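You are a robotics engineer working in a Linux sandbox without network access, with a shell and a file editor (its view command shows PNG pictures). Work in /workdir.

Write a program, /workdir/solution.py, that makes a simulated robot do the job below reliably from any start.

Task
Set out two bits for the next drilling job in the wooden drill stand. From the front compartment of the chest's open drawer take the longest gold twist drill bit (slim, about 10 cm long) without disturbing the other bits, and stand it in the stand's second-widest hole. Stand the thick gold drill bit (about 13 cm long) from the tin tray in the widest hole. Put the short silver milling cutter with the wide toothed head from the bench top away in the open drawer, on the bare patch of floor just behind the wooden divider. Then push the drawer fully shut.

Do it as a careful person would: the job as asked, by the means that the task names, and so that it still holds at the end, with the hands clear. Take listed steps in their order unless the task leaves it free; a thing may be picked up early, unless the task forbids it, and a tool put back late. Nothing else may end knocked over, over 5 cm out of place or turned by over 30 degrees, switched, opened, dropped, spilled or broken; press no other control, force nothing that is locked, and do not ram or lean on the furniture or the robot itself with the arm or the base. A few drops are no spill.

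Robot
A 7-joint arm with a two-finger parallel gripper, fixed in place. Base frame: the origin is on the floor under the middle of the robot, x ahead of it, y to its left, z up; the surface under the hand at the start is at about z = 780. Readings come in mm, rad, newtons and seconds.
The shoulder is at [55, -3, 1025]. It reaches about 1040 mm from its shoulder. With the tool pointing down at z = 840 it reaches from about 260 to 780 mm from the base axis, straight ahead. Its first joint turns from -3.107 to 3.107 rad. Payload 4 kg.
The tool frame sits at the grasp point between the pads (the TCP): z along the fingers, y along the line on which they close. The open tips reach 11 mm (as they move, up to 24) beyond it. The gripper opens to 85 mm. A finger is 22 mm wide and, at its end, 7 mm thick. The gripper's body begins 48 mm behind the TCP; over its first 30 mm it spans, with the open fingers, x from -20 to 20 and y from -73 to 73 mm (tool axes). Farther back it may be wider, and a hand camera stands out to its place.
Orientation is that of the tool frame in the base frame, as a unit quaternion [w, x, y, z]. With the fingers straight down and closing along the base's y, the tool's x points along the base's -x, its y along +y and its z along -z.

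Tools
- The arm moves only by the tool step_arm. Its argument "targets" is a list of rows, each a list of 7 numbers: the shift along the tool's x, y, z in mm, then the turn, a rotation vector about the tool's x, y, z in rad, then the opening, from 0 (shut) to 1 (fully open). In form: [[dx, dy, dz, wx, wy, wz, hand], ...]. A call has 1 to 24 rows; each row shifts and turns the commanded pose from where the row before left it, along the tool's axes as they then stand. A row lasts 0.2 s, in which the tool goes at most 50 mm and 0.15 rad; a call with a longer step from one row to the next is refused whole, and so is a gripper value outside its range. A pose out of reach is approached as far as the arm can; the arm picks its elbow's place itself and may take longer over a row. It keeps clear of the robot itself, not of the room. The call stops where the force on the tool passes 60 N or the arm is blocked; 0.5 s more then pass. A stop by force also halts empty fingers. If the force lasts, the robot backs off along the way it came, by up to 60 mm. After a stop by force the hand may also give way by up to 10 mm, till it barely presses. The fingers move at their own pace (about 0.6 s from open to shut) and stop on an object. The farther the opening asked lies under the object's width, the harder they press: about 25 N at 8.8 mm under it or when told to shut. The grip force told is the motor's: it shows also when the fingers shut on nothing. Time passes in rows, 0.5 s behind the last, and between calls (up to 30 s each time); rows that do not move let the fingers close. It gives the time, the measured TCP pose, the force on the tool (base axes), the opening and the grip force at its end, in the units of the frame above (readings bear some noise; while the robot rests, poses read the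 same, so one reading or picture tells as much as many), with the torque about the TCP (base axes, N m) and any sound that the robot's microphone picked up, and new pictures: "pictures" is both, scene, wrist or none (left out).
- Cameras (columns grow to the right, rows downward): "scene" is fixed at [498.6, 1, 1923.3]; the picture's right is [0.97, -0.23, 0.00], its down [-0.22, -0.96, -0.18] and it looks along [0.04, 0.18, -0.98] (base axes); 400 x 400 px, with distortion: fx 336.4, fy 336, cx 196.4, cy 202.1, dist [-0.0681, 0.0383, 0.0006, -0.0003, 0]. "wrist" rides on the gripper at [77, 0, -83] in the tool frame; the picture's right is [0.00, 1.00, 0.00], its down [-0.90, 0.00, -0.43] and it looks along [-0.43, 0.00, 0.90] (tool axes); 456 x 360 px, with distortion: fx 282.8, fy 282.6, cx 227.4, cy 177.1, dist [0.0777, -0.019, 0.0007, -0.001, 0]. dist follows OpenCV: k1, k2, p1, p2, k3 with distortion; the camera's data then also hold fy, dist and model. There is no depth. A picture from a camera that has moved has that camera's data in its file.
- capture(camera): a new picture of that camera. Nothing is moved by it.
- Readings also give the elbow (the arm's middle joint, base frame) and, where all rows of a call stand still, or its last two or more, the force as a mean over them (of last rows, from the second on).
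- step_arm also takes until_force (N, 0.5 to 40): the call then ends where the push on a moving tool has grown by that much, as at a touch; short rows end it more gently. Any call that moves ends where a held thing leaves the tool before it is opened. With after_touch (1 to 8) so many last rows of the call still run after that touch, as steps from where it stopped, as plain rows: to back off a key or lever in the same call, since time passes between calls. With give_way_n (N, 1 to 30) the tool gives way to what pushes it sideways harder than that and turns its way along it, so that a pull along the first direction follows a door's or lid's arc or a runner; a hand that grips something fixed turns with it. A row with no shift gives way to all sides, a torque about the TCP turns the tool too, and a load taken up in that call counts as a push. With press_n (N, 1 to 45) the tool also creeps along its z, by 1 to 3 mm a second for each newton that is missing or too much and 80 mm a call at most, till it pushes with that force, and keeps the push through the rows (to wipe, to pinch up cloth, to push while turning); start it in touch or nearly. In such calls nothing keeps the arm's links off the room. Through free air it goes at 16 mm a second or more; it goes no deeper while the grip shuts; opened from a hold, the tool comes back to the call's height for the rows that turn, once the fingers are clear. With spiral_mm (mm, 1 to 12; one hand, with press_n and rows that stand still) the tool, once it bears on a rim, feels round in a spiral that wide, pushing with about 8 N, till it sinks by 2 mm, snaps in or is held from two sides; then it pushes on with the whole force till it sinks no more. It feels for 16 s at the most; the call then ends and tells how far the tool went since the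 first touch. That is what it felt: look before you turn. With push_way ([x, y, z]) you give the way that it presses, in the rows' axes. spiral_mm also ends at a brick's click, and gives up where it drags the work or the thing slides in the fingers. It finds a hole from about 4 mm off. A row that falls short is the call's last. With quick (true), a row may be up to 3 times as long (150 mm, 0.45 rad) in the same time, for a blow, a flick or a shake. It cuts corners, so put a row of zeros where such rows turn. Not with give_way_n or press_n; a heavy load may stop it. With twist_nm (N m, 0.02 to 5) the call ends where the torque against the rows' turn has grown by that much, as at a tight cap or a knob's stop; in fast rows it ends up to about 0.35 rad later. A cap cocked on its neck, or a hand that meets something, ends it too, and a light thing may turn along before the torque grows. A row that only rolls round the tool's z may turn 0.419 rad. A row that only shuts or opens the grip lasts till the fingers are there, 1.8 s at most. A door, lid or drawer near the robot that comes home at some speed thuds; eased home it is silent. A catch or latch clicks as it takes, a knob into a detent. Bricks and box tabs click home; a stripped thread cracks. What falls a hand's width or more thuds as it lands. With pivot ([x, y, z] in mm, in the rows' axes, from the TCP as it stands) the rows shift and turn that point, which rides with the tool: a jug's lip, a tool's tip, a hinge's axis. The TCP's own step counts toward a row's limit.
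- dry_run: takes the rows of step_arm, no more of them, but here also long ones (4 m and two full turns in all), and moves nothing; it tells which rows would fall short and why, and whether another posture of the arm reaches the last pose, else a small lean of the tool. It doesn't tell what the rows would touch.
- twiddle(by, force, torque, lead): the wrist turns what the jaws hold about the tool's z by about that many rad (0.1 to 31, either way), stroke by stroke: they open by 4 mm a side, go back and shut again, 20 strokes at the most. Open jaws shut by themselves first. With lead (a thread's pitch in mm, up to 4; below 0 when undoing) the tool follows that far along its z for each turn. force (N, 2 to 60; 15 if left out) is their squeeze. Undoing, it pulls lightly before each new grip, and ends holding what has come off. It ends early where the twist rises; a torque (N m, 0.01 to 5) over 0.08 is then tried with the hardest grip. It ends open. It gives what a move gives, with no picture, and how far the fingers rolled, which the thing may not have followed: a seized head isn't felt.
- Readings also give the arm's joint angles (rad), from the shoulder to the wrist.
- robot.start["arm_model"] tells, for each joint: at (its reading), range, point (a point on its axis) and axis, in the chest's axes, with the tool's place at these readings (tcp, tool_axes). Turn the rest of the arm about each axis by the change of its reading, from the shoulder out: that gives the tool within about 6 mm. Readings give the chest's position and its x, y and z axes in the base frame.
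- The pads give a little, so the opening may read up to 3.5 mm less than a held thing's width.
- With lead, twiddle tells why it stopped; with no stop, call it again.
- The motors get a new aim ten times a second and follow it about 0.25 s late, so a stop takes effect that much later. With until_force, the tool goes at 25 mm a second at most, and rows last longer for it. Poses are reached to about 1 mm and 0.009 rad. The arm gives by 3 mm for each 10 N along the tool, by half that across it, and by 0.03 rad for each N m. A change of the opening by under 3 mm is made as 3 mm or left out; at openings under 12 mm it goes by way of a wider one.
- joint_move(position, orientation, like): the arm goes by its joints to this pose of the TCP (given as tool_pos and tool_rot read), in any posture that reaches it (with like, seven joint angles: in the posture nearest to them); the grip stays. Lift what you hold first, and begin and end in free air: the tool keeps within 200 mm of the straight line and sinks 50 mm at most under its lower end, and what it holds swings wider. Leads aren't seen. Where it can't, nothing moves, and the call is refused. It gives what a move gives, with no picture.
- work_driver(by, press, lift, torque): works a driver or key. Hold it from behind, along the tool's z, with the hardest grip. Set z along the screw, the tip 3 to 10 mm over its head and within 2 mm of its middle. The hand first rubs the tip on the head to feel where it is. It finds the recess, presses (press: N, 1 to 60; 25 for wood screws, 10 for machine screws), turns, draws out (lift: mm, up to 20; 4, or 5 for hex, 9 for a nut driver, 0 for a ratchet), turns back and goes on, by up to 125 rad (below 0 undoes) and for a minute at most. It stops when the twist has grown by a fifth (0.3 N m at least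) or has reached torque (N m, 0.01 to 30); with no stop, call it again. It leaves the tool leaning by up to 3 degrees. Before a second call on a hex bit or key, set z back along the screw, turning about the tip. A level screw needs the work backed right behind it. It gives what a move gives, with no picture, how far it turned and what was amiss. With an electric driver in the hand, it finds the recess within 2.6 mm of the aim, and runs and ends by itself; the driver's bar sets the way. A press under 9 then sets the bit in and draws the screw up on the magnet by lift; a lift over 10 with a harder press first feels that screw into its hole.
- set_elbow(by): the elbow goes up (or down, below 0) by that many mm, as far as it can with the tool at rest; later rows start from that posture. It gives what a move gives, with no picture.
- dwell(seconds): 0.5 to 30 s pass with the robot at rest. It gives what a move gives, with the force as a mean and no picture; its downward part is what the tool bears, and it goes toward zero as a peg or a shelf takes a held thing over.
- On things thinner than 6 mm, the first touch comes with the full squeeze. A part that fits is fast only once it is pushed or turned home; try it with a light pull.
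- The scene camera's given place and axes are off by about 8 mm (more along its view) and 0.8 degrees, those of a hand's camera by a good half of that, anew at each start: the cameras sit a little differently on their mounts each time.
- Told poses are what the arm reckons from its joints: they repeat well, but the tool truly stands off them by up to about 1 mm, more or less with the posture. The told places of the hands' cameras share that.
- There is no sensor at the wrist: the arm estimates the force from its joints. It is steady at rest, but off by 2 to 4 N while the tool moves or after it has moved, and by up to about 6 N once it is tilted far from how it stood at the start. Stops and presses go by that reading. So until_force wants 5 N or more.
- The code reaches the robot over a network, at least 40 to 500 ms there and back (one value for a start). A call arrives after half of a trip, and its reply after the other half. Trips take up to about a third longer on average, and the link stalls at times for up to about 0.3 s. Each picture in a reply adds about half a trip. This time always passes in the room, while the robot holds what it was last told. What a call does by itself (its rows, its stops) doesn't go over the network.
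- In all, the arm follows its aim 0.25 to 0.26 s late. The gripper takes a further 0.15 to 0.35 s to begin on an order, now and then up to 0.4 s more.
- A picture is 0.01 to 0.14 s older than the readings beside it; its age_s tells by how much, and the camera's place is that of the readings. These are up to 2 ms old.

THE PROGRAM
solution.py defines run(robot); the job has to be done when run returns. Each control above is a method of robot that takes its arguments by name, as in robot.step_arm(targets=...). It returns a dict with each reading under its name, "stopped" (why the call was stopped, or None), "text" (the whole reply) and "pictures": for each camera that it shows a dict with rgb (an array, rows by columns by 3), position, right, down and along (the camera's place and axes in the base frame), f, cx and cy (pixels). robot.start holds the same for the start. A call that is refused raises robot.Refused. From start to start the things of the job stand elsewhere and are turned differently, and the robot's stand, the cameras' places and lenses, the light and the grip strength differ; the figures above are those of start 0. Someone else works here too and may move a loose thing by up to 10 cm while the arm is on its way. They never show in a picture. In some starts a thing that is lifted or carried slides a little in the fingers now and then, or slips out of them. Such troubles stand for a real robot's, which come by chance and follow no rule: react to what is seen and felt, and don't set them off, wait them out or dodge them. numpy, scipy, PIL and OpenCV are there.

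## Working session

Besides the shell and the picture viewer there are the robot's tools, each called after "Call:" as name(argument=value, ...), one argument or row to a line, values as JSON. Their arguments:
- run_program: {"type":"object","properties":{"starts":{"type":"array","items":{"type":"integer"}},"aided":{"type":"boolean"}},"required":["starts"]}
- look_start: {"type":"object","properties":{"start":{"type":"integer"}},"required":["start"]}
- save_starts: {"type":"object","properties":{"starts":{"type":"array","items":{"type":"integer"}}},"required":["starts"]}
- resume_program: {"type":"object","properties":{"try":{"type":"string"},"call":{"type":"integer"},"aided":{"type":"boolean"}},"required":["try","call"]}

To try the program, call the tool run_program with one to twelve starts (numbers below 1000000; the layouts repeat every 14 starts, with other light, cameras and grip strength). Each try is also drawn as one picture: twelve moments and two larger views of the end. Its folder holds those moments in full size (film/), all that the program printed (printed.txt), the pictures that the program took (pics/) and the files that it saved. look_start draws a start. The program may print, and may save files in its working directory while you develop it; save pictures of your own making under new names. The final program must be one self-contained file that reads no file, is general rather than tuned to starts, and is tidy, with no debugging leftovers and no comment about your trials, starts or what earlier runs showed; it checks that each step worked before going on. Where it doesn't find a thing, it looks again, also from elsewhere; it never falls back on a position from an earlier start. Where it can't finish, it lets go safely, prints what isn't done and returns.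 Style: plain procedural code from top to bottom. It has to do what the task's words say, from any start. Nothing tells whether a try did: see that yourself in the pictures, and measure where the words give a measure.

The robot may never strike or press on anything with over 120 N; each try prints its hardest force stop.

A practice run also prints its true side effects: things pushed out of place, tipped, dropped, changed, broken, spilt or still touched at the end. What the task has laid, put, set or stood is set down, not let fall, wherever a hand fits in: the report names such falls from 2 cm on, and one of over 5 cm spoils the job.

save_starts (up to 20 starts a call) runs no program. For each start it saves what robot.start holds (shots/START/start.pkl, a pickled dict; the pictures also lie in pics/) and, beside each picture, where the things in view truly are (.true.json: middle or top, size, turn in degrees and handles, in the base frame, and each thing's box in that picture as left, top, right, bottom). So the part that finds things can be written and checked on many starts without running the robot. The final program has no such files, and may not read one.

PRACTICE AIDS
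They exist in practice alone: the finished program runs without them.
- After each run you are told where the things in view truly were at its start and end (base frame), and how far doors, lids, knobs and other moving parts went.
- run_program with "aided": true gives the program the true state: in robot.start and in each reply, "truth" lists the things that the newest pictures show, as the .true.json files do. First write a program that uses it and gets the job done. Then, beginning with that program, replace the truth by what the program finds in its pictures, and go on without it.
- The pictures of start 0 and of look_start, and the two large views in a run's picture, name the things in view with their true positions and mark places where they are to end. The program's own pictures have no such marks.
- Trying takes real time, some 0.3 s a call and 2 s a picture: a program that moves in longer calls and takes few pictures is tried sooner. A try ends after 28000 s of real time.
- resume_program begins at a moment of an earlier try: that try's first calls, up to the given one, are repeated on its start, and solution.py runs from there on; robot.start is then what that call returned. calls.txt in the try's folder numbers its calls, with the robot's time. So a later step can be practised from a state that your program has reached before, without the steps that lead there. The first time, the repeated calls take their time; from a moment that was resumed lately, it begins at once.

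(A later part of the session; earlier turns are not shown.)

```bash
cd /workdir; cat dev/p0_head.py dev/p1_arm.py
```

```text
"""Set two drill bits in the stand, put the cutter away in the drawer and shut the drawer.

Lengths are in mm and, unless a name says otherwise, in the robot's base frame. A pose is a
pair (position of the TCP, rotation matrix of the tool). Everything is found with the hand camera.
"""
import heapq
import itertools
from types import SimpleNamespace as Record

import cv2
import numpy as np
from scipy.ndimage import binary_closing, distance_transform_edt, gaussian_filter, map_coordinates
from scipy.optimize import least_squares
from scipy.spatial.transform import Rotation

UP = np.array([0.0, 0.0, 1.0])
BASE = Record(origin=np.zeros(3), axes=np.eye(3))
BENCH, BENCH_EDGE = 780.0, 190.0

# The hand, in the tool frame.
CAMERA_PLACE = np.array([77.0, 0.0, -83.0])
CAMERA_AXES = np.array([[0.0, -0.90296, -0.42972], [1.0, 0.0, 0.0], [0.0, -0.42972, 0.90296]])
FULL_OPENING = 85.0
FINGER_HALF_WIDTH = 11.0

# The drawer, in its own frame: origin at the middle of the front panel's upper outer edge,
# x into the drawer, y to the left, z up.
PANEL_TOP, PANEL_HALF_WIDTH, PANEL_HEIGHT = BENCH + 359.0, 130.5, 142.0
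INNER_FRONT, INNER_HALF_WIDTH, RIM, FLOOR = 22.0, 120.0, -4.0, -134.0
DEPTHS, ACROSS = np.arange(90.0, 250.0), np.arange(-112.0, 113.0)  # the part of its floor that is mapped

# The stand: a block with a row of five holes.
STAND_LENGTH, STAND_WIDTH, STAND_HEIGHT = 150.0, 50.0, 40.0
HOLE_PITCH, HOLE_DEPTH, HOLE_RADII = 30.0, 30.0, (5.25, 4.25, 3.45)
OWN_BITS = {3: 57.0, 4: 46.0}  # how far the bits in its two narrowest holes stand above it
ENTRY_LEAN = 15.0  # degrees by which a bit leans while its butt finds the hole

# The things to move. Lengths along them count from the butt, the end of the shank; a thing's frame
# has its origin in its middle and x towards its tip or head. A bit is gold from its collar to its point.
# The fingers come with an opening of jaws and reach down to depth below its axis. Where something is in
# their way at grip_at, they try the other slides: places so much nearer to the butt.
SLIM = Record(name="slim gold bit", length=95.0, radius=3.4, girth=4.0, collar=23.6, point=94.3,
              grip_at=55.0, slides=(0, -22, 22), jaws=17.0, depth=3.5,
              hole=1, least_score=0.33, gold_widths=(5.1, 7.6))
THICK = Record(name="thick gold bit", length=133.0, radius=5.0, girth=5.5, collar=47.5, point=131.5,
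               grip_at=60.0, slides=(0, -30, 28), jaws=22.0, depth=3.2,
               hole=0, least_score=0.28, gold_widths=(7.3, 12.0))
CUTTER = Record(name="milling cutter", length=68.0, radius=6.0, girth=10.0,
                grip_at=33.0, slides=(0, 20, -10), jaws=26.0, depth=5.0, least_score=0.21)
BUTT_ROUNDING = 1.0  # by so much the outline of a butt falls short of the shank's radius

W = Record()  # the robot, its latest readings and what is known of the room


class Failed(Exception):
    """A step did not work."""


class NoRoom(Failed):
    """The arm cannot get there, or not clear of the room."""


# ---------------------------------------------------------------- geometry

def unit(v):
    return v / np.linalg.norm(v, axis=-1, keepdims=True)


def turn(axis, degrees):
    return Rotation.from_rotvec(np.radians(degrees) * np.asarray(axis, float)).as_matrix()


def rotation_vector(matrix):
    return Rotation.from_matrix(matrix).as_rotvec()


def heading_of(v):
    return np.degrees(np.arctan2(v[1], v[0]))


def level(heading):
    return turn(UP, heading)[:, 0]


def attitude(heading, lean=0.0, side=0.0):
    """Fingers down and camera towards the heading; lean swings the fingers that way, side across it."""
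    return turn(UP, heading) @ np.diag([1.0, -1.0, -1.0]) @ turn([1, 0, 0], side) @ turn([0, 1, 0], lean)


def tip_reach(opening):
    """How far the fingertips stand beyond the TCP; they swing on an arc as they close."""
    return -32.5 + np.sqrt(57.0 ** 2 - (opening / 2 - 5.8) ** 2)


def to_base(frame, local):
    return frame.origin + np.asarray(local, float) @ frame.axes.T


def to_local(frame, points):
    return (np.asarray(points, float) - frame.origin) @ frame.axes


def in_drawer(point):
    return point[2] > PANEL_TOP + FLOOR - 20


def hole_place(hole):
    """Where a hole, counted from the widest, lies in the stand's frame."""
    return np.array([(2 - hole) * HOLE_PITCH, 0.0, 0.0])

# ---------------------------------------------------------------- the arm and its clearance

def arm_model(start):
    model, chest = start["arm_model"], np.array(start["chest position"])
    axes = np.array(start["chest axes"]).T
    return Record(at=np.array(model["at"]), range=np.array(model["range"]),
                  points=np.array(model["point"]) @ axes.T + chest, axes=unit(np.array(model["axis"]) @ axes.T),
                  tcp=axes @ model["tcp"] + chest,
                  tool=Rotation.from_matrix(axes @ np.array(model["tool_axes"]).T).as_matrix())


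def forward(joints):
    """TCP, tool axes, joint points and joint axes for a stack of postures."""
    joints = np.atleast_2d(joints)
    count = len(joints)
    own = Rotation.from_rotvec(((joints - W.arm.at)[..., None] * W.arm.axes).reshape(-1, 3))
    own = own.as_matrix().reshape(count, 7, 3, 3)
    rot, shift = np.tile(np.eye(3), (count, 1, 1)), np.zeros((count, 3))
    points, axes = np.zeros((count, 7, 3)), np.zeros((count, 7, 3))
    for i in range(7):
        points[:, i] = rot @ W.arm.points[i] + shift
        axes[:, i] = rot @ W.arm.axes[i]
        rot = rot @ own[:, i]
        shift = points[:, i] - rot @ W.arm.points[i]
    return rot @ W.arm.tcp + shift, rot @ W.arm.tool, points, axes


def solve_posture(position, rot, seed):
    """The elbow-up posture near the seed that reaches the pose, or None."""
    joints, used = np.array(seed, float), [0, 1, 3, 4, 5, 6]
    joints[0] -= joints[2]
    joints[2] = 0.0
    for _ in range(30):
        tcp, tool, points, axes = (part[0] for part in forward(joints))
        error = np.r_[(position - tcp) / 300, rotation_vector(rot @ tool.T)]
        if np.abs(error).max() < 1e-3:
            return joints if joints[3] > 0 else None
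        jacobian = np.vstack([np.cross(axes, tcp - points).T / 300, axes.T])[:, used]
        step = jacobian.T @ np.linalg.solve(jacobian @ jacobian.T + 1e-4 * np.eye(6), error)
        joints[used] += step * min(1.0, 0.6 / np.abs(step).max())
    return None


def posture_now():
    """The arm's posture as it would be with the elbow right up."""
    joints = solve_posture(W.position, W.rot, W.joints)
    return W.joints if joints is None else joints


def joint_margin(joints):
    return min((joints - W.arm.range[:, 0]).min(), (W.arm.range[:, 1] - joints).min())


def postures(position, rot):
    """The postures (wrist flipped or not) that reach the pose within the joints' ranges."""
    wrist = position - 309.0 * rot[:, 2] - W.arm.points[0]
    joints = solve_posture(position, rot, [np.arctan2(wrist[1], wrist[0]), 0.4, 0, 1.4, 0.1, 1.0, 0])
    if joints is None:
        return []
    flipped = joints + [0, 0, 0, 0, np.pi, -2 * joints[5], np.pi]
    wrapped = [(q + np.pi) % (2 * np.pi) - np.pi for q in (joints, flipped)]
    return [q for q in wrapped if joint_margin(q) > 0.06 and (q[5] > 0 or abs(q[4]) < 2)]


def hand_balls(opening):
    """Balls (x, y, z, radius) in the tool frame that cover the hand, save for its fingertips."""
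    half = opening / 2
    balls = [(0, 0, z, r) for z, r in ((-88, 40), (-120, 39), (-155, 39), (-190, 39), (-225, 39), (-265, 45), (-309, 55))]
    balls += [(84, 0, -100, 20), (60, 0, -120, 15), (66, 0, -152, 15)]
    for s in (-1, 1):
        balls += [(66, 33 * s, -152, 15), (-52, 10 * s, -96, 9), (-52, 10 * s, -119, 9)]
        for x in (-7, 7):
            balls += [(x, s * (53 + half / 4), -72, 11), (x, s * (36 + half / 2), -50, 12), (x, s * (17 + half), -27, 12)]
    return np.array(balls, float)


def tip_balls(opening, held):
    """Balls that cover the fingertips and what they hold."""
    half, reach = opening / 2, tip_reach(opening)
    balls = [(x * wide, s * (half + out), reach - back, r) for x in (-1, 1) for s in (-1, 1)
             for wide, out, back, r in ((7, 3, 4, 4), (4, 6, 16, 7.5), (4, 6, 28, 7.5))]
    if held is not None:
        balls += [(*(held.butt + s * held.along), held.kind.girth) for s in np.linspace(0, held.kind.length, 12)]
    return np.array(balls, float)


def chest_boxes(hollow):
    """The chest as boxes (frame, low corner, high corner); hollow leaves the drawer's inside free."""
    if W.drawer is None:
        return []
    wide, gap = PANEL_HALF_WIDTH, W.drawer.out
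    parts = [((gap, -150, 6), (gap + 400, 150, 270)), ((gap, -150, -400), (gap + 400, 150, -PANEL_HEIGHT)),
             ((gap - 33, -65, 88), (gap, 65, 100)),  # the handle of the drawer above
             ((-33, -65, -59), (0, 65, -47))]  # the drawer's own handle
    if hollow:
        parts += [((0, -wide, -PANEL_HEIGHT), (INNER_FRONT, wide, RIM)),
                  ((0, -wide, -PANEL_HEIGHT), (gap + 400, -INNER_HALF_WIDTH, RIM)),
                  ((0, INNER_HALF_WIDTH, -PANEL_HEIGHT), (gap + 400, wide, RIM))]
    else:
        parts += [((0, -wide, -PANEL_HEIGHT), (gap + 400, wide, 0))]
    return [(W.drawer, low, high) for low, high in parts]


def obstacles(working):
    """What no part of the hand may touch, and the surfaces that its fingertips may touch at work."""
    walls, floors = chest_boxes(hollow=working), [(BASE, (-2000, -2000, 0), (2000, 2000, BENCH + 12))]
    if W.drawer is not None:
        walls.append((W.drawer, (W.drawer.out, -2000, -400), (2000, 2000, -120)))  # things at the back of the bench
        floors.append((W.drawer, (0, -PANEL_HALF_WIDTH, -PANEL_HEIGHT), (600, PANEL_HALF_WIDTH, FLOOR + 25)))
    if W.stand is not None:
        corner = np.array([STAND_LENGTH / 2, STAND_WIDTH / 2, 0])
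        walls.append((W.stand, -corner - STAND_HEIGHT * UP, corner))
        walls += [(W.stand, hole_place(hole) - (4, 4, 0), hole_place(hole) + (4, 4, height)) for hole, height in W.standing.items()]
    return walls, floors


def ball_clearance(centres, radii, boxes):
    gaps = np.full(centres.shape[:-1], np.inf)
    for frame, low, high in boxes:
        local = to_local(frame, centres)
        outside = np.maximum(np.array(low) - local, local - np.array(high))
        distance = np.linalg.norm(np.maximum(outside, 0), axis=-1) + np.minimum(outside.max(-1), 0)
        gaps = np.minimum(gaps, distance - radii)
    return gaps.min()


def hand_clearance(tcp, tool, opening, held, working):
    """Least distance of the hand from the room, over a stack of poses."""
    walls, floors = obstacles(working)
    parts = ((hand_balls(opening), walls + floors), (tip_balls(opening, held), walls if working else walls + floors))
    return min(ball_clearance(tcp[:, None] + np.einsum("nij,kj->nki", tool, balls[:, :3]), balls[:, 3], boxes)
               for balls, boxes in parts)


def forearm_clearance(joints):
    points = forward(joints)[2]
    centres = points[:, None, 3] + np.linspace(0, 1, 7)[:, None] * (points[:, None, 5] - points[:, None, 3])
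    return ball_clearance(centres, 52.0, sum(obstacles(False), []))


def clearance(joints):
    """Least distance of the arm, with the hand as it is, from the room, over a stack of postures."""
    tcp, tool, _, _ = forward(joints)
    return min(hand_clearance(tcp, tool, W.opening, W.held, False), forearm_clearance(joints))


def between(poses):
    """The poses and some on the straight ways between them, as stacks of positions and axes."""
    tcp, tool = [poses[0][0]], [poses[0][1]]
    for (here, axes), (position, rot) in zip(poses, poses[1:]):
        shares = np.arange(1, 4)[:, None] / 3
        tcp += list(here + shares * (position - here))
        tool += list(axes @ Rotation.from_rotvec(shares * rotation_vector(axes.T @ rot)).as_matrix())
    return np.array(tcp), np.array(tool)


def follow(joints, poses):
    """The postures that the arm passes from this one through the poses, or None if it can't."""
    path = [joints]
    for position, rot in poses:
        joints = solve_posture(position, rot, joints)
        if joints is None or joint_margin(joints) < 0.04 or joints[5] * path[0][5] < 0.04 or np.abs(joints - path[-1]).max() > 1:
            return None
        path.append(joints)


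def choose(plans, opening):
    """The plan that leaves hand and arm the most room for its cost, with the posture that it begins in.

    A plan has poses, of which the first lies in free air, what is held in them, and a cost.
    """
    for plan in plans:
        tcp, tool = between(plan.poses)
        plan.room = min(hand_clearance(tcp, tool, opening, plan.held, True),
                        hand_clearance(tcp[:1], tool[:1], opening, plan.held, False) - 12, 20)
        plan.merit = 7 * np.sqrt(max(plan.room, 0)) - plan.cost
    best, best_score = None, -np.inf
    for plan in sorted((plan for plan in plans if plan.room > 0), key=lambda plan: -plan.merit):
        if plan.merit <= best_score:
            break
        for joints in postures(*plan.poses[0]):
            path = follow(joints, plan.poses)
            if path is None or forearm_clearance(path) < 15:
                continue
            cramped = max(0.25 - min(map(joint_margin, path)), 0) + max(0.4 - np.abs(path[:, 5]).min(), 0)
            score = plan.merit - 40 * cramped - 5 * (joints[5] < 0) - 3 * (abs(joints[4]) > 2)
            if score > best_score and route(posture_now(), joints):
                best, best_score, plan.joints = plan, score, joints
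    if best is None:
        raise NoRoom("the arm has no room there")
    return best


def leg_length(start, goal):
    return np.linalg.norm((goal - start) * [2, 2, 1, 2, 1, 1, 0.3]) + 0.3


def edge_risk(x):
    """The more, the nearer to the bench's edge the hand takes its load."""
    return 0.0 if W.held is None else max(BENCH_EDGE + 110 - x, 0) / 40


def leg_risk(start, goal, wanted):
    path = np.linspace(start, goal, int(np.abs(goal - start).max() / 0.05) + 2)
    return np.inf if clearance(path) < wanted else edge_risk(forward(path)[0][:, 0].min())


def route(start, goal):
    """Postures that lead clear of the room from start to goal, raised ones if need be; none if there is no way.

    The wrist is bent over to its other side only in the plane of the arm, where it does so smoothly.
    """
    wanted = min(25.0, clearance(np.array([start, goal])) - 3)
    flips = start[5] * goal[5] < 0
    if not flips and leg_risk(start, goal, wanted) == 0:
        return [goal]
    stops = [start, goal]
    if min(start[5], goal[5]) < 0:
        stops += [np.array([azimuth, 0.15, 0, 2.0, 0, wrist, 0]) for azimuth in (0.85, 1.1, 1.4, -0.7) for wrist in (0.45, -0.45)]
    ends = [q if q[5] > 0 else np.array([np.clip(q[0], -0.7, 1.1), 0, 0, 0, 0, 0, 0]) for q in (start, goal)]
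    for middle in np.linspace(*ends, 3):
        for shoulder, elbow, wrist in ((-0.3, 1.55, 1.4), (-0.25, 1.9, 1.2), (0.1, 1.9, 0.8), (0.1, 1.2, 1.4), (0.4, 1.4, 1.1)):
            stops += [np.array([middle[0], shoulder, 0, elbow, bend, wrist, middle[6]]) for bend in {0.0, middle[4]}]
    stops += [end + (swing, -rise, 0, fold, 0, 0, 0) for end in (start, goal) for swing in (-0.3, 0, 0.3)
              for rise, fold in ((0.1, 0.1), (0.35, 0), (0.35, 0.35), (0.7, 0.45))]
    stops = stops[:2] + [q for q in stops[2:] if joint_margin(q) > 0.06 and clearance(q) >= wanted]
    queue, done = [(0.0, [0], True)], set()
    while queue:
        cost, way, checked = heapq.heappop(queue)
        if way[-1] in done or cost == np.inf:
            continue
        if not checked:
            heapq.heappush(queue, (cost + leg_risk(stops[way[-2]], stops[way[-1]], wanted), way, True))
            continue
        if way[-1] == 1:
            return [stops[i] for i in way[1:]]
        done.add(way[-1])
        a = stops[way[-1]]
        for i, b in enumerate(stops):
            if i not in done and (a[5] * b[5] > 0 or np.allclose(np.delete(a, 5), np.delete(b, 5))):
                heapq.heappush(queue, (cost + leg_length(a, b), way + [i], False))
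    return []


# ---------------------------------------------------------------- moving

def note(reply):
    """Keep the readings. The camera's place is the finer record of the pose, so it is preferred."""
    w, x, y, z = reply["tool_rot"]
    W.rot = Rotation.from_quat([x, y, z, w]).as_matrix()
    W.position = np.array(reply["tool_pos"]) + W.offset
    W.joints, W.opening = np.array(reply["joint angles"]), reply["opening"]
    W.force, W.stopped = np.array(reply["ft_force"]), reply["stopped"]
    picture = (reply.get("pictures") or {}).get("wrist")
    if picture is not None:
        W.rot = told_axes(picture) @ CAMERA_AXES.T
        W.position = picture["position"] - W.rot @ CAMERA_PLACE
        W.offset += 0.3 * (W.position - reply["tool_pos"] - W.offset)
    return reply


def told_axes(picture):
    return Rotation.from_matrix(np.array([picture["right"], picture["down"], picture["along"]]).T).as_matrix()


def still_rows(count):
    return [[0.0] * 6 + [W.hand]] * count


def set_opening(opening):
    W.hand = float(np.clip(opening / FULL_OPENING, 0, 1))
    note(W.robot.step_arm(targets=still_rows(3)))


def holding(kind):
    return W.hand == 0 and 2 * kind.radius - 3.5 < W.opening < 2 * kind.radius + 1.5


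def move_through(poses, speed=200.0, **options):
    """Go straight from pose to pose. Tells whether a touch or a stop ended the move."""
    rows, places, here, axes = [], [], W.position, W.rot
    for position, rot in poses:
        shift, swing = position - here, rotation_vector(axes.T @ rot)
        count = int(np.ceil(max(np.linalg.norm(shift) / (0.2 * speed), np.linalg.norm(swing) / 0.13, 1)))
        for i in range(count):
            turned = axes @ Rotation.from_rotvec(swing * i / count).as_matrix()
            rows.append([*(turned.T @ shift / count).tolist(), *(swing / count).tolist(), W.hand])
            places.append(here + shift * (i + 1) / count)
        here, axes = position, rot
    for i in range(0, len(rows), 24):
        note(W.robot.step_arm(targets=rows[i:i + 24], **options))
        if W.held is not None and not holding(W.held.kind):
            raise Failed(f"the {W.held.kind.name} slipped out")
        if W.stopped:
            return True
        if np.linalg.norm(W.position - places[i:i + 24][-1]) > 20:
            raise NoRoom("the arm did not reach its pose")
    return False


def move(position, rot=None, speed=200.0, **options):
    return move_through([(position, W.rot if rot is None else rot)], speed, **options)


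def glide_through(poses, speed=200.0):
    """A move through free air, which has to arrive."""
    if move_through(poses, speed) or np.linalg.norm(W.position - poses[-1][0]) > 4 and move_through(poses[-1:], speed):
        raise Failed(f"the arm was {W.stopped}")


def glide(position, rot=None, speed=200.0):
    glide_through([(position, W.rot if rot is None else rot)], speed)


def jump(joints):
    """Go to a posture by the joints. Tells whether the arm found a way."""
    tcp, tool, _, _ = forward(joints)
    x, y, z, w = Rotation.from_matrix(tool[0]).as_quat().tolist()
    try:
        reply = W.robot.joint_move(position=(tcp[0] - W.offset).tolist(), orientation=[w, x, y, z], like=joints.tolist())
    except W.robot.Refused:
        return False
    return not note(reply)["stopped"]


def way_to(goal):
    """Poses through free air to a posture: the tool follows the way that an even turn of the joints gives it."""
    here, poses = posture_now(), []
    for stop in route(here, goal):
        tcp, tool, _, _ = forward(np.linspace(here, stop, 30))
        length = np.linalg.norm(np.diff(tcp, axis=0), axis=1).max() / 38
        angle = Rotation.from_matrix(tool[:-1].transpose(0, 2, 1) @ tool[1:]).magnitude().max() / 0.125
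        tcp, tool, _, _ = forward(np.linspace(here, stop, int(29 * max(length, angle)) + 2)[1:])
        poses += zip(tcp, tool)
        here = stop
    if not poses:
        raise NoRoom("the arm finds no way there")
    return poses


def travel(goal):
    """Go to a posture. The arm picks its own joints on the way; where these run out, plan anew."""
    for tries_left in (2, 1, 0):
        try:
            glide_through(way_to(goal))
            break
        except NoRoom:
            DEBUG('REPLAN', W.joints, goal)
            if not tries_left:
                raise
    if abs(W.joints[2]) > 0.2 and abs(W.joints[1]) > 0.2:
        note(W.robot.set_elbow(by=100))
```

```bash
cd /workdir; cat dev/p2_see.py
```

```text
# ---------------------------------------------------------------- pictures

def look():
    """A picture from the hand camera at rest, as logarithms of its colours, with the hand's pose."""
    return view_of(note(W.robot.step_arm(targets=still_rows(3), pictures="wrist"))["pictures"]["wrist"])


def view_of(picture):
    colours = np.log(picture["rgb"].astype(np.float32) + 12)
    return Record(colours=colours, origin=W.position, axes=W.rot, opening=W.opening, held=W.held)


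def camera_of(view):
    """Place and axes of the camera, with the correction for how it sits on its mount."""
    axes = CAMERA_AXES @ Rotation.from_rotvec(np.radians(W.mount[3:])).as_matrix()
    return to_base(view, CAMERA_PLACE + W.mount[:3]), view.axes @ axes


def project(view, points):
    """Pixels (column, row) of points; those far outside the field of view land off the picture."""
    place, axes = camera_of(view)
    local = (points - place) @ axes
    depth = np.maximum(local[..., 2], 0.7 * np.hypot(local[..., 0], local[..., 1]) + 1e-6)
    x, y = local[..., 0] / depth, local[..., 1] / depth
    k1, k2, p1, p2, k3 = W.lens["dist"]
    r = x * x + y * y
    gain = 1 + r * (k1 + r * (k2 + r * k3))
    return np.stack([W.lens["cx"] + W.lens["f"] * (x * gain + 2 * p1 * x * y + p2 * (r + 2 * x * x)),
                     W.lens["cy"] + W.lens["fy"] * (y * gain + 2 * p2 * x * y + p1 * (r + 2 * y * y))], -1)


def sample(image, pixels):
    flat = pixels.reshape(-1, 2)[:, ::-1].T
    layers = [map_coordinates(layer, flat, order=1, mode="nearest") for layer in np.atleast_3d(image).transpose(2, 0, 1)]
    return np.stack(layers, -1).reshape(pixels.shape[:-1] + image.shape[2:])


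def free_of_hand(view, pixels):
    """Whether the pixels lie in the picture and show neither the hand nor what it holds."""
    half, reach, parts = view.opening / 2, tip_reach(view.opening), []
    for s in (-1, 1):
        finger = ((half - 1, reach + 1), (half + 8, reach + 1), (half + 15, reach - 8), (half + 15, -15), (half - 1, -15))
        link = ((half + 2, reach - 36), (half + 20, reach - 36), (20, -70), (72, -70))
        parts += [[(x, s * y, z) for x in (-wide, wide) for y, z in outline] for wide, outline in ((12, finger), (17, link))]
    if view.held is not None:
        ends = view.held.butt + np.outer((0, view.held.kind.length + 10), view.held.along)
        parts.append([end + (0, s * (view.held.kind.girth + 1), 0) for end in ends for s in (-1, 1)])
    mask = np.ones(view.colours.shape[:2], np.uint8)
    for part in parts:
        cv2.fillConvexPoly(mask, cv2.convexHull(project(view, to_base(view, part)).astype(np.int32)), 0)
    mask[:2] = mask[-2:] = mask[:, :2] = mask[:, -2:] = 0
    return sample(mask, pixels) > 0


def edge_marks(view, points, outward, reach, polarity=0):
    """Seek the edges that lie at the points, within so many pixels across them.

    outward holds, per point, the edge's tangent and a direction across it. With polarity 1 the
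    picture has to get brighter that way; with 0 any change of colour counts.
    Gives the pixels of the edges, their normals and their strengths.
    """
    pixels = project(view, points)
    tangent = unit(project(view, points + 0.1 * outward[:, 0]) - pixels)
    normal = tangent[:, ::-1] * [1, -1]
    normal *= np.sign(((project(view, points + 0.1 * outward[:, 1]) - pixels) * normal).sum(1))[:, None]
    offsets = np.arange(-reach, reach + 0.01, 0.125)
    probe = pixels[:, None] + offsets[:, None] * normal[:, None]
    smooth = np.exp(gaussian_filter(view.colours, (0.7, 0.7, 0)))
    beyond, before = sample(smooth, probe + 0.8 * normal[:, None]), sample(smooth, probe - 0.8 * normal[:, None])
    change = (beyond - before) / (beyond + before).mean(1, keepdims=True)
    strength = polarity * change.mean(-1) if polarity else np.linalg.norm(change, axis=-1) / np.sqrt(3)
    best = gaussian_filter(strength, (0, 2), mode="nearest").argmax(1)
    inside = (best > 0) & (best < len(offsets) - 1)
    return pixels + offsets[best, None] * normal, normal, strength[np.arange(len(best)), best] * inside


def fit_edges(model, values, reaches, spread):
    """Adjust the values so that the model's edges lie on those in the pictures.

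    model(values) lists (view, points, outward, polarity); spread tells how far each value may stray.
    Gives the values and the share of the edge points that agree.
    """
    first = values = np.array(values, float)
    for reach in reaches:
        marks = [edge_marks(*edge[:3], reach, edge[3]) for edge in model(values)]
        weight = np.minimum(np.concatenate([strength for _, _, strength in marks]).clip(0) / 0.05, 1)

        def misfit(trial):
            across = [((project(view, points) - found) * normal).sum(1)
                      for (view, points, _, _), (found, normal, _) in zip(model(trial), marks)]
            return np.r_[np.concatenate(across) * weight / (0.12 * reach), (trial - first) / spread]

        result = least_squares(misfit, values, loss="soft_l1", max_nfev=30)
        values = result.x
    return values, np.mean((weight > 0.4) & (np.abs(result.fun[:len(weight)]) * 0.12 * reach < 0.8))


def circle(centre, radius, across, along, angles):
    """Edge points of a circle in the plane of two directions, with their tangents and outward directions."""
    c, s = np.cos(np.radians(angles))[:, None], np.sin(np.radians(angles))[:, None]
    outward = c * across + s * along
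    return centre + radius * outward, np.stack([c * along - s * across, outward], 1)


def line(start, end, across, count):
    """Edge points of a straight line, with their tangents and a direction across it."""
    start, end = np.array(start, float), np.array(end, float)
    return np.linspace(start, end, count), np.tile([unit(end - start), across], (count, 1, 1))


def placed(frame, edges):
    """Edges given in a frame, as one edge in the base frame."""
    points, outward = (np.concatenate(part) for part in zip(*edges))
    return to_base(frame, points), outward @ frame.axes.T


def in_sight(view, points):
    """Whether the points show in the picture, hidden neither by the hand nor by the chest."""
    seen = free_of_hand(view, project(view, points))
    bottom = [] if W.drawer is None else [(W.drawer, (0, -130, -PANEL_HEIGHT), (600, 130, FLOOR - 2))]
    for frame, low, high in chest_boxes(hollow=True) + bottom:
        eye = to_local(frame, camera_of(view)[0])
        way = to_local(frame, points) - eye + 1e-9
        near, far = (np.array(low) - eye) / way, (np.array(high) - eye) / way
        first, last = np.minimum(near, far).max(-1), np.maximum(near, far).min(-1)
        seen &= (first > last) | (first > 0.99) | (last < 0)
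    return seen


def top_view(view, frame, xs, ys, z):
    """The picture as it lies on a plane of the frame, a row per y, and where it is of use."""
    x, y = np.meshgrid(xs, ys)
    points = to_base(frame, np.stack([x, y, 0 * x + z], -1))
    return sample(view.colours, project(view, points)), in_sight(view, points)


def brightness(colours):
    return colours.mean(-1)


def warmth(colours):
    return colours[..., 0] - colours[..., 2]


def steeliness(colours, step):
    """High for bare steel, which is bright, cool and full of glints; step is the size of a pixel."""
    grey = brightness(colours)
    return grey - 1.5 * warmth(colours) + 2.5 * np.sqrt(np.hypot(*np.gradient(grey, step)))


def goldness(colours, most=0.9):
    """High for gold, but not for orange wood, red paint or green plastic."""
    return np.minimum(warmth(colours), 4 * colours[..., 1] - 2 * colours[..., 0] - 2 * colours[..., 2]).clip(-0.2, most)


def search(view, feature, pattern, centre, span, step, headings=range(0, 360, 3), size=90):
    """Seek a pattern in the level plane through the centre, up to span from it.

    pattern(mean) rates a place by the means of the feature in boxes (x from, x to, y from, y to)
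    that reach up to size from it. Gives the best place as a frame, with its score.
    """
    border, half = int(size / step) + 1, int(span / step)
    grid = np.arange(-half - border, half + border + 1) * step
    colours, usable = top_view(view, Record(origin=centre, axes=BASE.axes), grid, grid, 0.0)
    best = Record(score=-np.inf)
    if usable.sum() < 20:
        return best
    image = feature(colours)
    image = np.where(usable, image - np.median(image[usable]), 0).astype(np.float32)
    for heading in headings:
        rotation = cv2.getRotationMatrix2D((half + border,) * 2, float(heading), 1.0)
        sums = cv2.integral(cv2.warpAffine(image, rotation, image.shape), sdepth=cv2.CV_32F)

        def mean(*box):
            left, right, low, high = (border + int(np.floor(side / step + 1.0)) for side in box)
            corner = lambda row, column: sums[row:row + 2 * half + 1, column:column + 2 * half + 1]
            total = corner(high, right) - corner(low, right) - corner(high, left) + corner(low, left)
            return total / max((right - left) * (high - low), 1)

        _, score, _, place = cv2.minMaxLoc(pattern(mean))
        if score > best.score:
            axes = turn(UP, heading)
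            best = Record(score=score, origin=centre + axes[:, :2] @ (np.array(place) - half) * step, axes=axes)
    return best


def weakest(*cues):
    """Rates by the weakest of the cues, and a little by the others."""
    return 0.7 * np.minimum.reduce(cues) + 0.3 * sum(cues) / len(cues)
```

```bash
cd /workdir; cat dev/p3_find.py
```

```text
# ---------------------------------------------------------------- finding things

def finger_edges(opening):
    """The outline of the open fingertips as the camera sees it, in the tool frame."""
    edges = []
    for s in (-1, 1):
        y = s * opening / 2
        edges += [line((-11, y, -20), (-11, y, 4), (-1, 0, 0), 14), line((-5, y, 11), (5, y, 11), (0, 0, 1), 8),
                  line((9.95, y + 1.5 * s, 9.1), (9.95, y + 5 * s, 9.1), (0.82, 0, 0.58), 5)]
    return placed(BASE, edges)


def find_camera(views):
    """Find how the camera sits on its mount, from where the open fingers show in the pictures."""
    fingers = Record(colours=np.mean([view.colours for view in views], 0), origin=BASE.origin, axes=BASE.axes)
    points, outward = finger_edges(views[0].opening)
    W.mount = np.zeros(6)
    shifts = np.mgrid[-9:9.1:0.75, -9:9.1:0.75, -9:9.1:0.75].reshape(3, -1).T
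    grey = fingers.colours.mean(-1)
    beyond, before = (sample(grey, project(fingers, points + side * outward[:, 1] - shifts[:, None])) for side in (0.9, -0.9))
    W.mount[:3] = shifts[np.clip(beyond - before, -0.2, 0.5).mean(1).argmax()]

    def model(mount):
        W.mount = mount
        return [(fingers, points, outward, 1)]

    W.mount, _ = fit_edges(model, W.mount, (3, 2), np.array([5, 5, 5, 0.1, 0.1, 0.1]))


def stand_pattern(mean):
    """A pale block with its widest holes at the front end."""
    top = [mean(x, x + 46, y, y + 13) for x in (-70, -23, 24) for y in (-21, 8)]
    wood = np.minimum.reduce(top)
    around = [mean(-70, 70, 29, 50), mean(-70, 70, -50, -29), mean(79, 89, -22, 22), mean(-89, -79, -22, 22)]
    holes = [mean(x - r, x + r, -r, r) for x, r in ((60, 3.5), (30, 3), (0, 2.5))]
    return weakest(wood, 2 * wood - around[0] - around[1], 2 * wood - around[2] - around[3], wood - sum(holes) / 3) \
        + 0.1 * (wood - holes[0]) - 0.1 * sum(around) / 4


def bit_pattern(mean, kind):
    """Gold flutes of the bit's length and width, and a shank that is not gold."""
    r, first, last = kind.radius, kind.collar - kind.length / 2, kind.length / 2
    beside = lambda a, b: (mean(a, b, r + 1, r + 4) + mean(a, b, -r - 4, -r - 1)) / 2
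    marks = np.linspace(first, last - 5, 5)
    ridges = [mean(a, b, -r, r) - beside(a, b) for a, b in zip(marks, marks[1:])]
    flanks = [mean(first, last - 5, *band) - beside(first, last - 5) for band in ((0.55 * r, r), (-r, -0.55 * r))]
    step = mean(first, first + 10, -r, r) - mean(first - 12, first, -r, r)
    return weakest(*ridges, 1.4 * flanks[0], 1.4 * flanks[1], step) + 0.2 * step


def cutter_pattern(mean, plainness):
    """A shiny shank, a thin neck and a wide head; plainness tells how much it counts that the ground round it is even."""
    shank = [mean(a, a + 15, -5, 5) - np.maximum(mean(a, a + 15, 7, 12), mean(a, a + 15, -12, -7)) for a in (-33, -18, -3)]
    ears = [mean(25, 33, *side) - (mean(14, 22, *side) + mean(36, 42, *side)) / 2 for side in ((4, 10), (-10, -4))]
    butt = mean(-33, -25, -5, 5) - mean(-44, -36, -5, 5)
    ground = [mean(a, a + 22, *side) for a in (-34, -11, 12) for side in ((13, 21), (-21, -13))]
    ground += [mean(-50, -40, -10, 10), mean(40, 50, -10, 10)]
    return weakest(*shank, *ears, butt) - plainness * np.ptp(ground, axis=0)


def drawer_pattern(mean):
    """The bright upper edges of the front panel and of the side walls."""
    cues = []
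    for s in (-1, 1):
        half, rim, outside = sorted((0, 115 * s)), sorted((121 * s, 129 * s)), sorted((132 * s, 140 * s))
        top = mean(1, 21, *half)
        cues += [top - mean(-9, -1, *half), top - mean(24, 34, *half), mean(5, 120, *rim) - mean(5, 120, *outside)]
    return weakest(*(np.minimum(cue, 0.4) for cue in cues))


def fit_frame(frame, edges, views, reaches):
    """Shift and turn a level frame till its edges lie on those in the views. Gives it, with the share that agrees."""
    def moved(values):
        return Record(origin=frame.origin + [values[0], values[1], 0], axes=turn(UP, values[2]) @ frame.axes)

    def model(values):
        points, outward = placed(moved(values), edges)
        return [(view, points[seen], outward[seen], 0) for view, seen in shown if seen.any()]

    shown = [(view, in_sight(view, placed(frame, edges)[0] + UP)) for view in views]
    if sum(seen.sum() for _, seen in shown) < 12:
        return frame, 0.0
    values, share = fit_edges(model, np.zeros(3), reaches, np.array([8, 8, 4]))
    return moved(values), share


def drawer_edges():
    edges = [line((x, -112, z), (x, 112, z), (1, 0, 0), 20) for x, z in ((0, 0), (INNER_FRONT, RIM))]
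    for y in (-PANEL_HALF_WIDTH, -INNER_HALF_WIDTH, INNER_HALF_WIDTH, PANEL_HALF_WIDTH):
        edges.append(line((30, y, RIM), (150, y, RIM), (0, 1, 0), 14))
    return edges


def stand_edges():
    """The outline of the stand's top and of its empty holes."""
    x, y = STAND_LENGTH / 2, STAND_WIDTH / 2
    edges = [line((8 - x, s * y, 0), (x - 8, s * y, 0), (0, s, 0), 12) for s in (-1, 1)]
    edges += [line((s * x, 6 - y, 0), (s * x, y - 6, 0), (s, 0, 0), 6) for s in (-1, 1)]
    for hole, radius in enumerate(HOLE_RADII):
        if hole not in W.standing:
            edges.append(circle(hole_place(hole), radius, BASE.axes[0], BASE.axes[1], np.arange(0, 360, 30)))
    return edges


def measure_out(views):
    """How far the drawer stands out: where the lower edge of the drawer above crosses it."""
    xs, changes = np.arange(100, 300, 0.5), []
    x, y = np.meshgrid(xs, np.arange(-60, 61, 4.0))
    for view in views:
        colours = sample(view.colours, project(view, to_base(W.drawer, np.stack([x, y, 0 * x + 6], -1))))
        changes.append(np.linalg.norm(colours[:, 8:] - colours[:, :-8], axis=-1))
    edge = np.percentile(np.concatenate(changes), 25, axis=0)
    if edge.max() < 0.3:
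        raise Failed("the front of the chest is not to be seen")
    return xs[4 + edge.argmax()]


def fit_bit(bit, views):
    """Lay the outline of a bit's gold part on the pictures. Gives its frame; its height takes two of them."""
    kind = bit.kind
    stations = np.linspace(kind.collar + 3, kind.length - 9, 24) - kind.length / 2
    golden = [Record(**{**vars(view), "colours": -goldness(view.colours)[..., None]}) for view in views]

    def moved(values):
        axes = bit.axes @ turn(UP, values[3]) @ turn([0, 1, 0], values[4])
        return Record(kind=kind, origin=to_base(bit, values[:3]), axes=axes)

    def outlines(values):
        frame, edges = moved(values), []
        along = frame.axes[:, 0]
        for view in golden:
            side = unit(np.cross(along, camera_of(view)[0] - frame.origin))
            ends = frame.origin + stations[[0, -1], None] * along
            parts = [line(*(ends + s * values[5] * side), s * side, len(stations)) for s in (-1, 1)]
            collar = frame.origin + (kind.collar - kind.length / 2) * along + 0.9 * kind.radius * np.cross(side, along)
            parts.append(line(collar - 0.4 * kind.radius * side, collar + 0.4 * kind.radius * side, -along, 5))
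            edges.append((view, *placed(BASE, parts), 1))
        return edges

    def model(values):
        return [(view, points[seen], outward[seen], 1)
                for (view, points, outward, _), seen in zip(outlines(values), shown) if seen.any()]

    first = [0, 0, 0, 0, 0, kind.radius]
    shown = [in_sight(view, points) for view, points, _, _ in outlines(first)]
    if sum(seen.sum() for seen in shown) < 16:
        return bit
    spread = np.array([4, 4, 8, 5, 8, 1]) if len(views) > 1 else np.array([4, 4, 0.01, 5, 0.01, 1])
    values, _ = fit_edges(model, first, (6, 4, 3), spread)
    DEBUG('fit', len(views), values, _)
    return moved(values)


def shank_contrast(view, kind, frame):
    """How plainly a shank shows behind the gold part of a bit in this frame."""
    collar = kind.collar - kind.length / 2
    colours, _ = top_view(view, frame, np.arange(collar - 21, collar - 3), np.arange(-kind.radius - 3, kind.radius + 3.1, 0.5), 0.0)
    across = np.median(brightness(colours), axis=1)
    return np.abs(np.diff(gaussian_filter(across, 1))).sum()


def gold_fits(view, kind, frame):
    """Whether the gold part of the bit in this frame is as wide and, where it lies free, as long as that of its kind."""
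    xs = np.arange(kind.collar - 25, kind.length + 25)
    colours, _ = top_view(view, frame, xs - kind.length / 2, np.arange(-kind.radius - 6, kind.radius + 6.1, 0.25), 0.0)
    yellow = np.exp(colours) @ [1, 1, -2]
    across = yellow[:, (xs > kind.collar + 3) & (xs < kind.length - 20)].mean(1)
    half = (across.max() + np.percentile(across, 20)) / 2
    width, length = 0.25 * np.sum(across > half), np.ptp(xs[yellow.max(0) > half])
    blur = max(np.linalg.norm(frame.origin - camera_of(view)[0]) - 280, 0) / 200
    DEBUG('   gold', width, length)
    least, most = kind.gold_widths
    if not in_drawer(frame.origin):
        excess = length - (kind.point - kind.collar)
        if kind is SLIM and excess > 5.5:
            return False
        if abs(excess) < 6:  # with the right length, some of the width may be lost in shade
            least -= 1
    return least < width < most + blur


def painted_out(view, kind, frame):
    """The view with a grey stroke over the thing in this frame."""
    ends = project(view, to_base(frame, [(s * kind.length / 2, 0, 0) for s in (-1, 1)]))
    thickness = int(np.linalg.norm(ends[1] - ends[0]) * 9 / kind.length) + 1
    colours = cv2.line(view.colours.copy(), *ends.astype(int).tolist(), [float(view.colours.mean())] * 3, thickness)
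    return Record(**{**vars(view), "colours": colours})


def match(kind, view, centre, span, step, headings=range(0, 360, 3)):
    """The frame in the level plane through the centre that best fits a thing of this kind, with its score."""
    if kind is CUTTER:
        feature, pattern = lambda colours: steeliness(colours, step), lambda mean: cutter_pattern(mean, 0.45 if span > 20 else 0.0)
    else:
        feature, pattern = goldness, lambda mean: bit_pattern(mean, kind)
    return Record(kind=kind, **vars(search(view, feature, pattern, centre, span, step, headings)))


def recognise(kind, view, centre, span, step=1.0):
    """The frame of the thing of this kind in the level plane through the centre, or None."""
    for _ in range(3):
        found = match(kind, view, centre, span, step)
        DEBUG('recognise', kind.name, round(found.score, 2), getattr(found, 'origin', None))
        if found.score < kind.least_score:
            break
        if kind is CUTTER:
            if in_sight(view, to_base(found, [(x, 0, 0) for x in (-30, 0, 30)])).all():
                return found
        elif gold_fits(view, kind, found):
            # The gold part looks alike from both ends, so the shank decides.
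            headings = heading_of(found.axes[:, 0]) + np.array([177, 180, 183])
            other = match(kind, view, to_base(found, (kind.collar - 2, 0, 0)), 10, step, headings)
            DEBUG('   shank', [(round(f.score, 2), round(float(shank_contrast(view, kind, f)), 2)) for f in (found, other)])
            return max(found, other, key=lambda frame: frame.score + 0.15 * shank_contrast(view, kind, frame))
        view = painted_out(view, kind, found)
    return None


def is_bare(colours, usable):
    """A map that tells where a top view shows an even surface."""
    grey = brightness(colours)
    return usable & (gaussian_filter(np.abs(gaussian_filter(grey, 1) - gaussian_filter(grey, 4)), 1.5) < 0.04)


def widest_gap(bare):
    """Row, column and radius of the largest circle that is bare on the map."""
    room = distance_transform_edt(np.pad(bare, 1))[1:-1, 1:-1]
    return *np.unravel_index(room.argmax(), room.shape), room.max()


def bare_floor(view):
    """A map of the drawer's floor, a row per mm across it, that tells where it is bare."""
    return is_bare(*top_view(view, W.drawer, DEPTHS, ACROSS, FLOOR + 3))


def find_patch(view):
    """Where to lay the cutter on the bare floor behind the divider, in the drawer's frame; None if there is no such floor."""
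    bare = bare_floor(view)
    row, column, radius = widest_gap(bare)
    front = column - np.argmin(bare[row, column::-1])
    wood = np.median(warmth(top_view(view, W.drawer, DEPTHS[front] - np.arange(20), ACROSS, FLOOR + 19)[0]), axis=0)
    right, left = row - np.argmin(bare[row::-1, column]), row + np.argmin(bare[row:, column])
    DEBUG('patch', DEPTHS[front], ACROSS[right], ACROSS[left], radius, wood.max() - wood.min())
    if radius < 20 or left - right < CUTTER.length or wood.max() - wood.min() < 0.15:
        return None
    # A little towards the drawer's middle, where the hand has more room.
    return np.array([DEPTHS[front] + 29, 0.85 * (ACROSS[left] + ACROSS[right]) / 2, FLOOR])


def patch_is_covered(view):
    """Whether something as large as the cutter lies on the patch."""
    patch = bare_floor(view)[np.ix_(np.abs(ACROSS - W.patch[1]) < 40, np.abs(DEPTHS - W.patch[0]) < 25)]
    DEBUG('covered', np.sum(patch.mean(1) < 0.8))
    return np.sum(patch.mean(1) < 0.8) > 0.6 * CUTTER.length


def hold_of(kind, tilt, slide=0.0, deeper=0.0):
    """How a thing lies in the hand, with its tip tilted so many degrees towards the wrist."""
    along = turn([0, 1, 0], tilt)[:, 0]
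    crossing = np.array([0, 0, tip_reach(2 * kind.radius) - kind.depth - deeper])
    return Record(kind=kind, tilt=tilt, slide=slide, along=along, butt=crossing - (kind.grip_at - slide) * along)


def gold_rows(view):
    """The rows of the picture in which the gold part of the held bit begins and ends."""
    kind, rows = W.held.kind, np.arange(5, 350)
    axis = W.held.butt + np.linspace(kind.length + 30, -20, 30)[:, None] * W.held.along
    middle, flank = (project(view, to_base(view, axis + (0, y, 0))) for y in (0, kind.radius))
    centre, half = np.interp(rows, middle[:, 1], middle[:, 0]), np.interp(rows, middle[:, 1], flank[:, 0] - middle[:, 0])
    gold = gaussian_filter(goldness(view.colours, 1.3), 0.8)

    def band(first, last):
        columns = centre[:, None] + half[:, None] * np.linspace(first, last, 9)
        return sample(gold, np.stack(np.broadcast_arrays(columns, rows[:, None]), -1))

    background = np.maximum(np.maximum(band(1.4, 2).mean(1), band(-2, -1.4).mean(1)) + 0.15, np.median(gold) + 0.33)
    total = np.cumsum(np.clip(np.percentile(band(-0.7, 0.7), 70, axis=1) - background, -0.25, 0.25))
    gain = total - np.minimum.accumulate(total)
    if gain.max() < 8:
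        raise Failed("the bit in the hand is not to be made out")
    return rows[gain.argmax()] + 0.5, rows[total[:gain.argmax()].argmin()] + 0.5


def mark_rows(held):
    """The rows in which the camera sees the collar (where the gold begins), the tip and the butt of a held bit."""
    kind, facing = held.kind, np.cross(held.along, [0, -1, 0])
    marks = ((kind.collar, kind.radius), (kind.point, 0.0), (0.0, kind.radius - BUTT_ROUNDING))
    return project(BASE, np.array([held.butt + up * held.along + out * facing for up, out in marks]))[:, 1]


def fit_hold(rows, drop=None):
    """How the bit lies in the hand, from the rows of its marks, and how badly these agree.

    The row of its butt and how far that hangs below the TCP, where they are known, make it exact.
    """
    def misfit(values):
        held = hold_of(W.held.kind, *values)
        errors = [*((mark_rows(held)[:len(rows)] - rows) / [1.5, 2.0, 0.3][:len(rows)]), values[2] / 0.7]
        if drop is not None:
            return errors + [(-(W.rot @ held.butt)[2] - drop) / 0.3]
        turned = (held.tilt - W.held.tilt) / 2
        return errors + [turned / np.hypot(1, turned / 2)]

    result = least_squares(misfit, [W.held.tilt, W.held.slide, 0.0])
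    DEBUG('hold', np.array(rows), result.x, result.fun, W.gripped_tilt)
    held = hold_of(W.held.kind, *result.x)
    if abs(held.tilt - W.gripped_tilt) < 3:  # so small a turn may as well be an error of the camera
        held.tilt = (held.tilt + W.gripped_tilt) / 2
    return held, np.linalg.norm(result.fun)


def butt_row(view, expected):
    """The row, near the expected one, in which the butt of the held bit ends against the pale stand."""
    rows = expected + np.arange(-18, 18.1, 0.25)
    columns = project(BASE, W.held.butt)[0] + np.arange(-2, 2.1)
    grey = sample(np.exp(view.colours).mean(-1), np.stack(np.broadcast_arrays(columns, rows[:, None]), -1)).mean(1)
    rise = gaussian_filter(grey, 4, order=1) / grey.mean()
    DEBUG('butt', rows[rise.argmax()] - expected, rise.max() * 100)
    if rise.max() < 0.006:
        raise Failed("the butt of the bit is not to be made out")
    return rows[rise.argmax()] + 0.2


def measure_hole(view, hole, centre):
    """Where the hole that is expected at the centre truly lies."""
    r = HOLE_RADII[hole]

    def model(values):
        points, outward = circle(np.r_[values[:2], centre[2]], values[2], BASE.axes[0], BASE.axes[1], np.arange(0, 360, 15))
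        return [(view, points, outward, 1)]

    values, share = fit_edges(model, [*centre[:2], r], (5, 3, 1.5), np.array([4, 4, 0.5]))
    DEBUG('hole', values[:2] - centre[:2], round(values[2], 2), round(share, 2))
    if share < 0.6 or abs(values[2] - r) > 0.45:
        raise Failed("the hole is not where it was expected")
    return np.r_[values[:2], centre[2]]


def stands(view, kind, hole):
    """Whether the picture shows the gold of the bit upright over the hole."""
    heights = np.linspace(max(kind.collar - HOLE_DEPTH, 0) + 8, kind.length - HOLE_DEPTH - 6, 20)
    points = hole + heights[:, None, None] * UP + np.arange(-3, 3.1)[:, None] * view.axes[:, 1]
    gold = goldness(view.colours)
    seen = in_sight(view, points[:, 3])
    golden = sample(gold, project(view, points)).max(1) > np.median(gold) + 0.4
    DEBUG('stands', seen.sum(), golden[seen].mean())
    return seen.sum() >= 5 and golden[seen].mean() > 0.75
```

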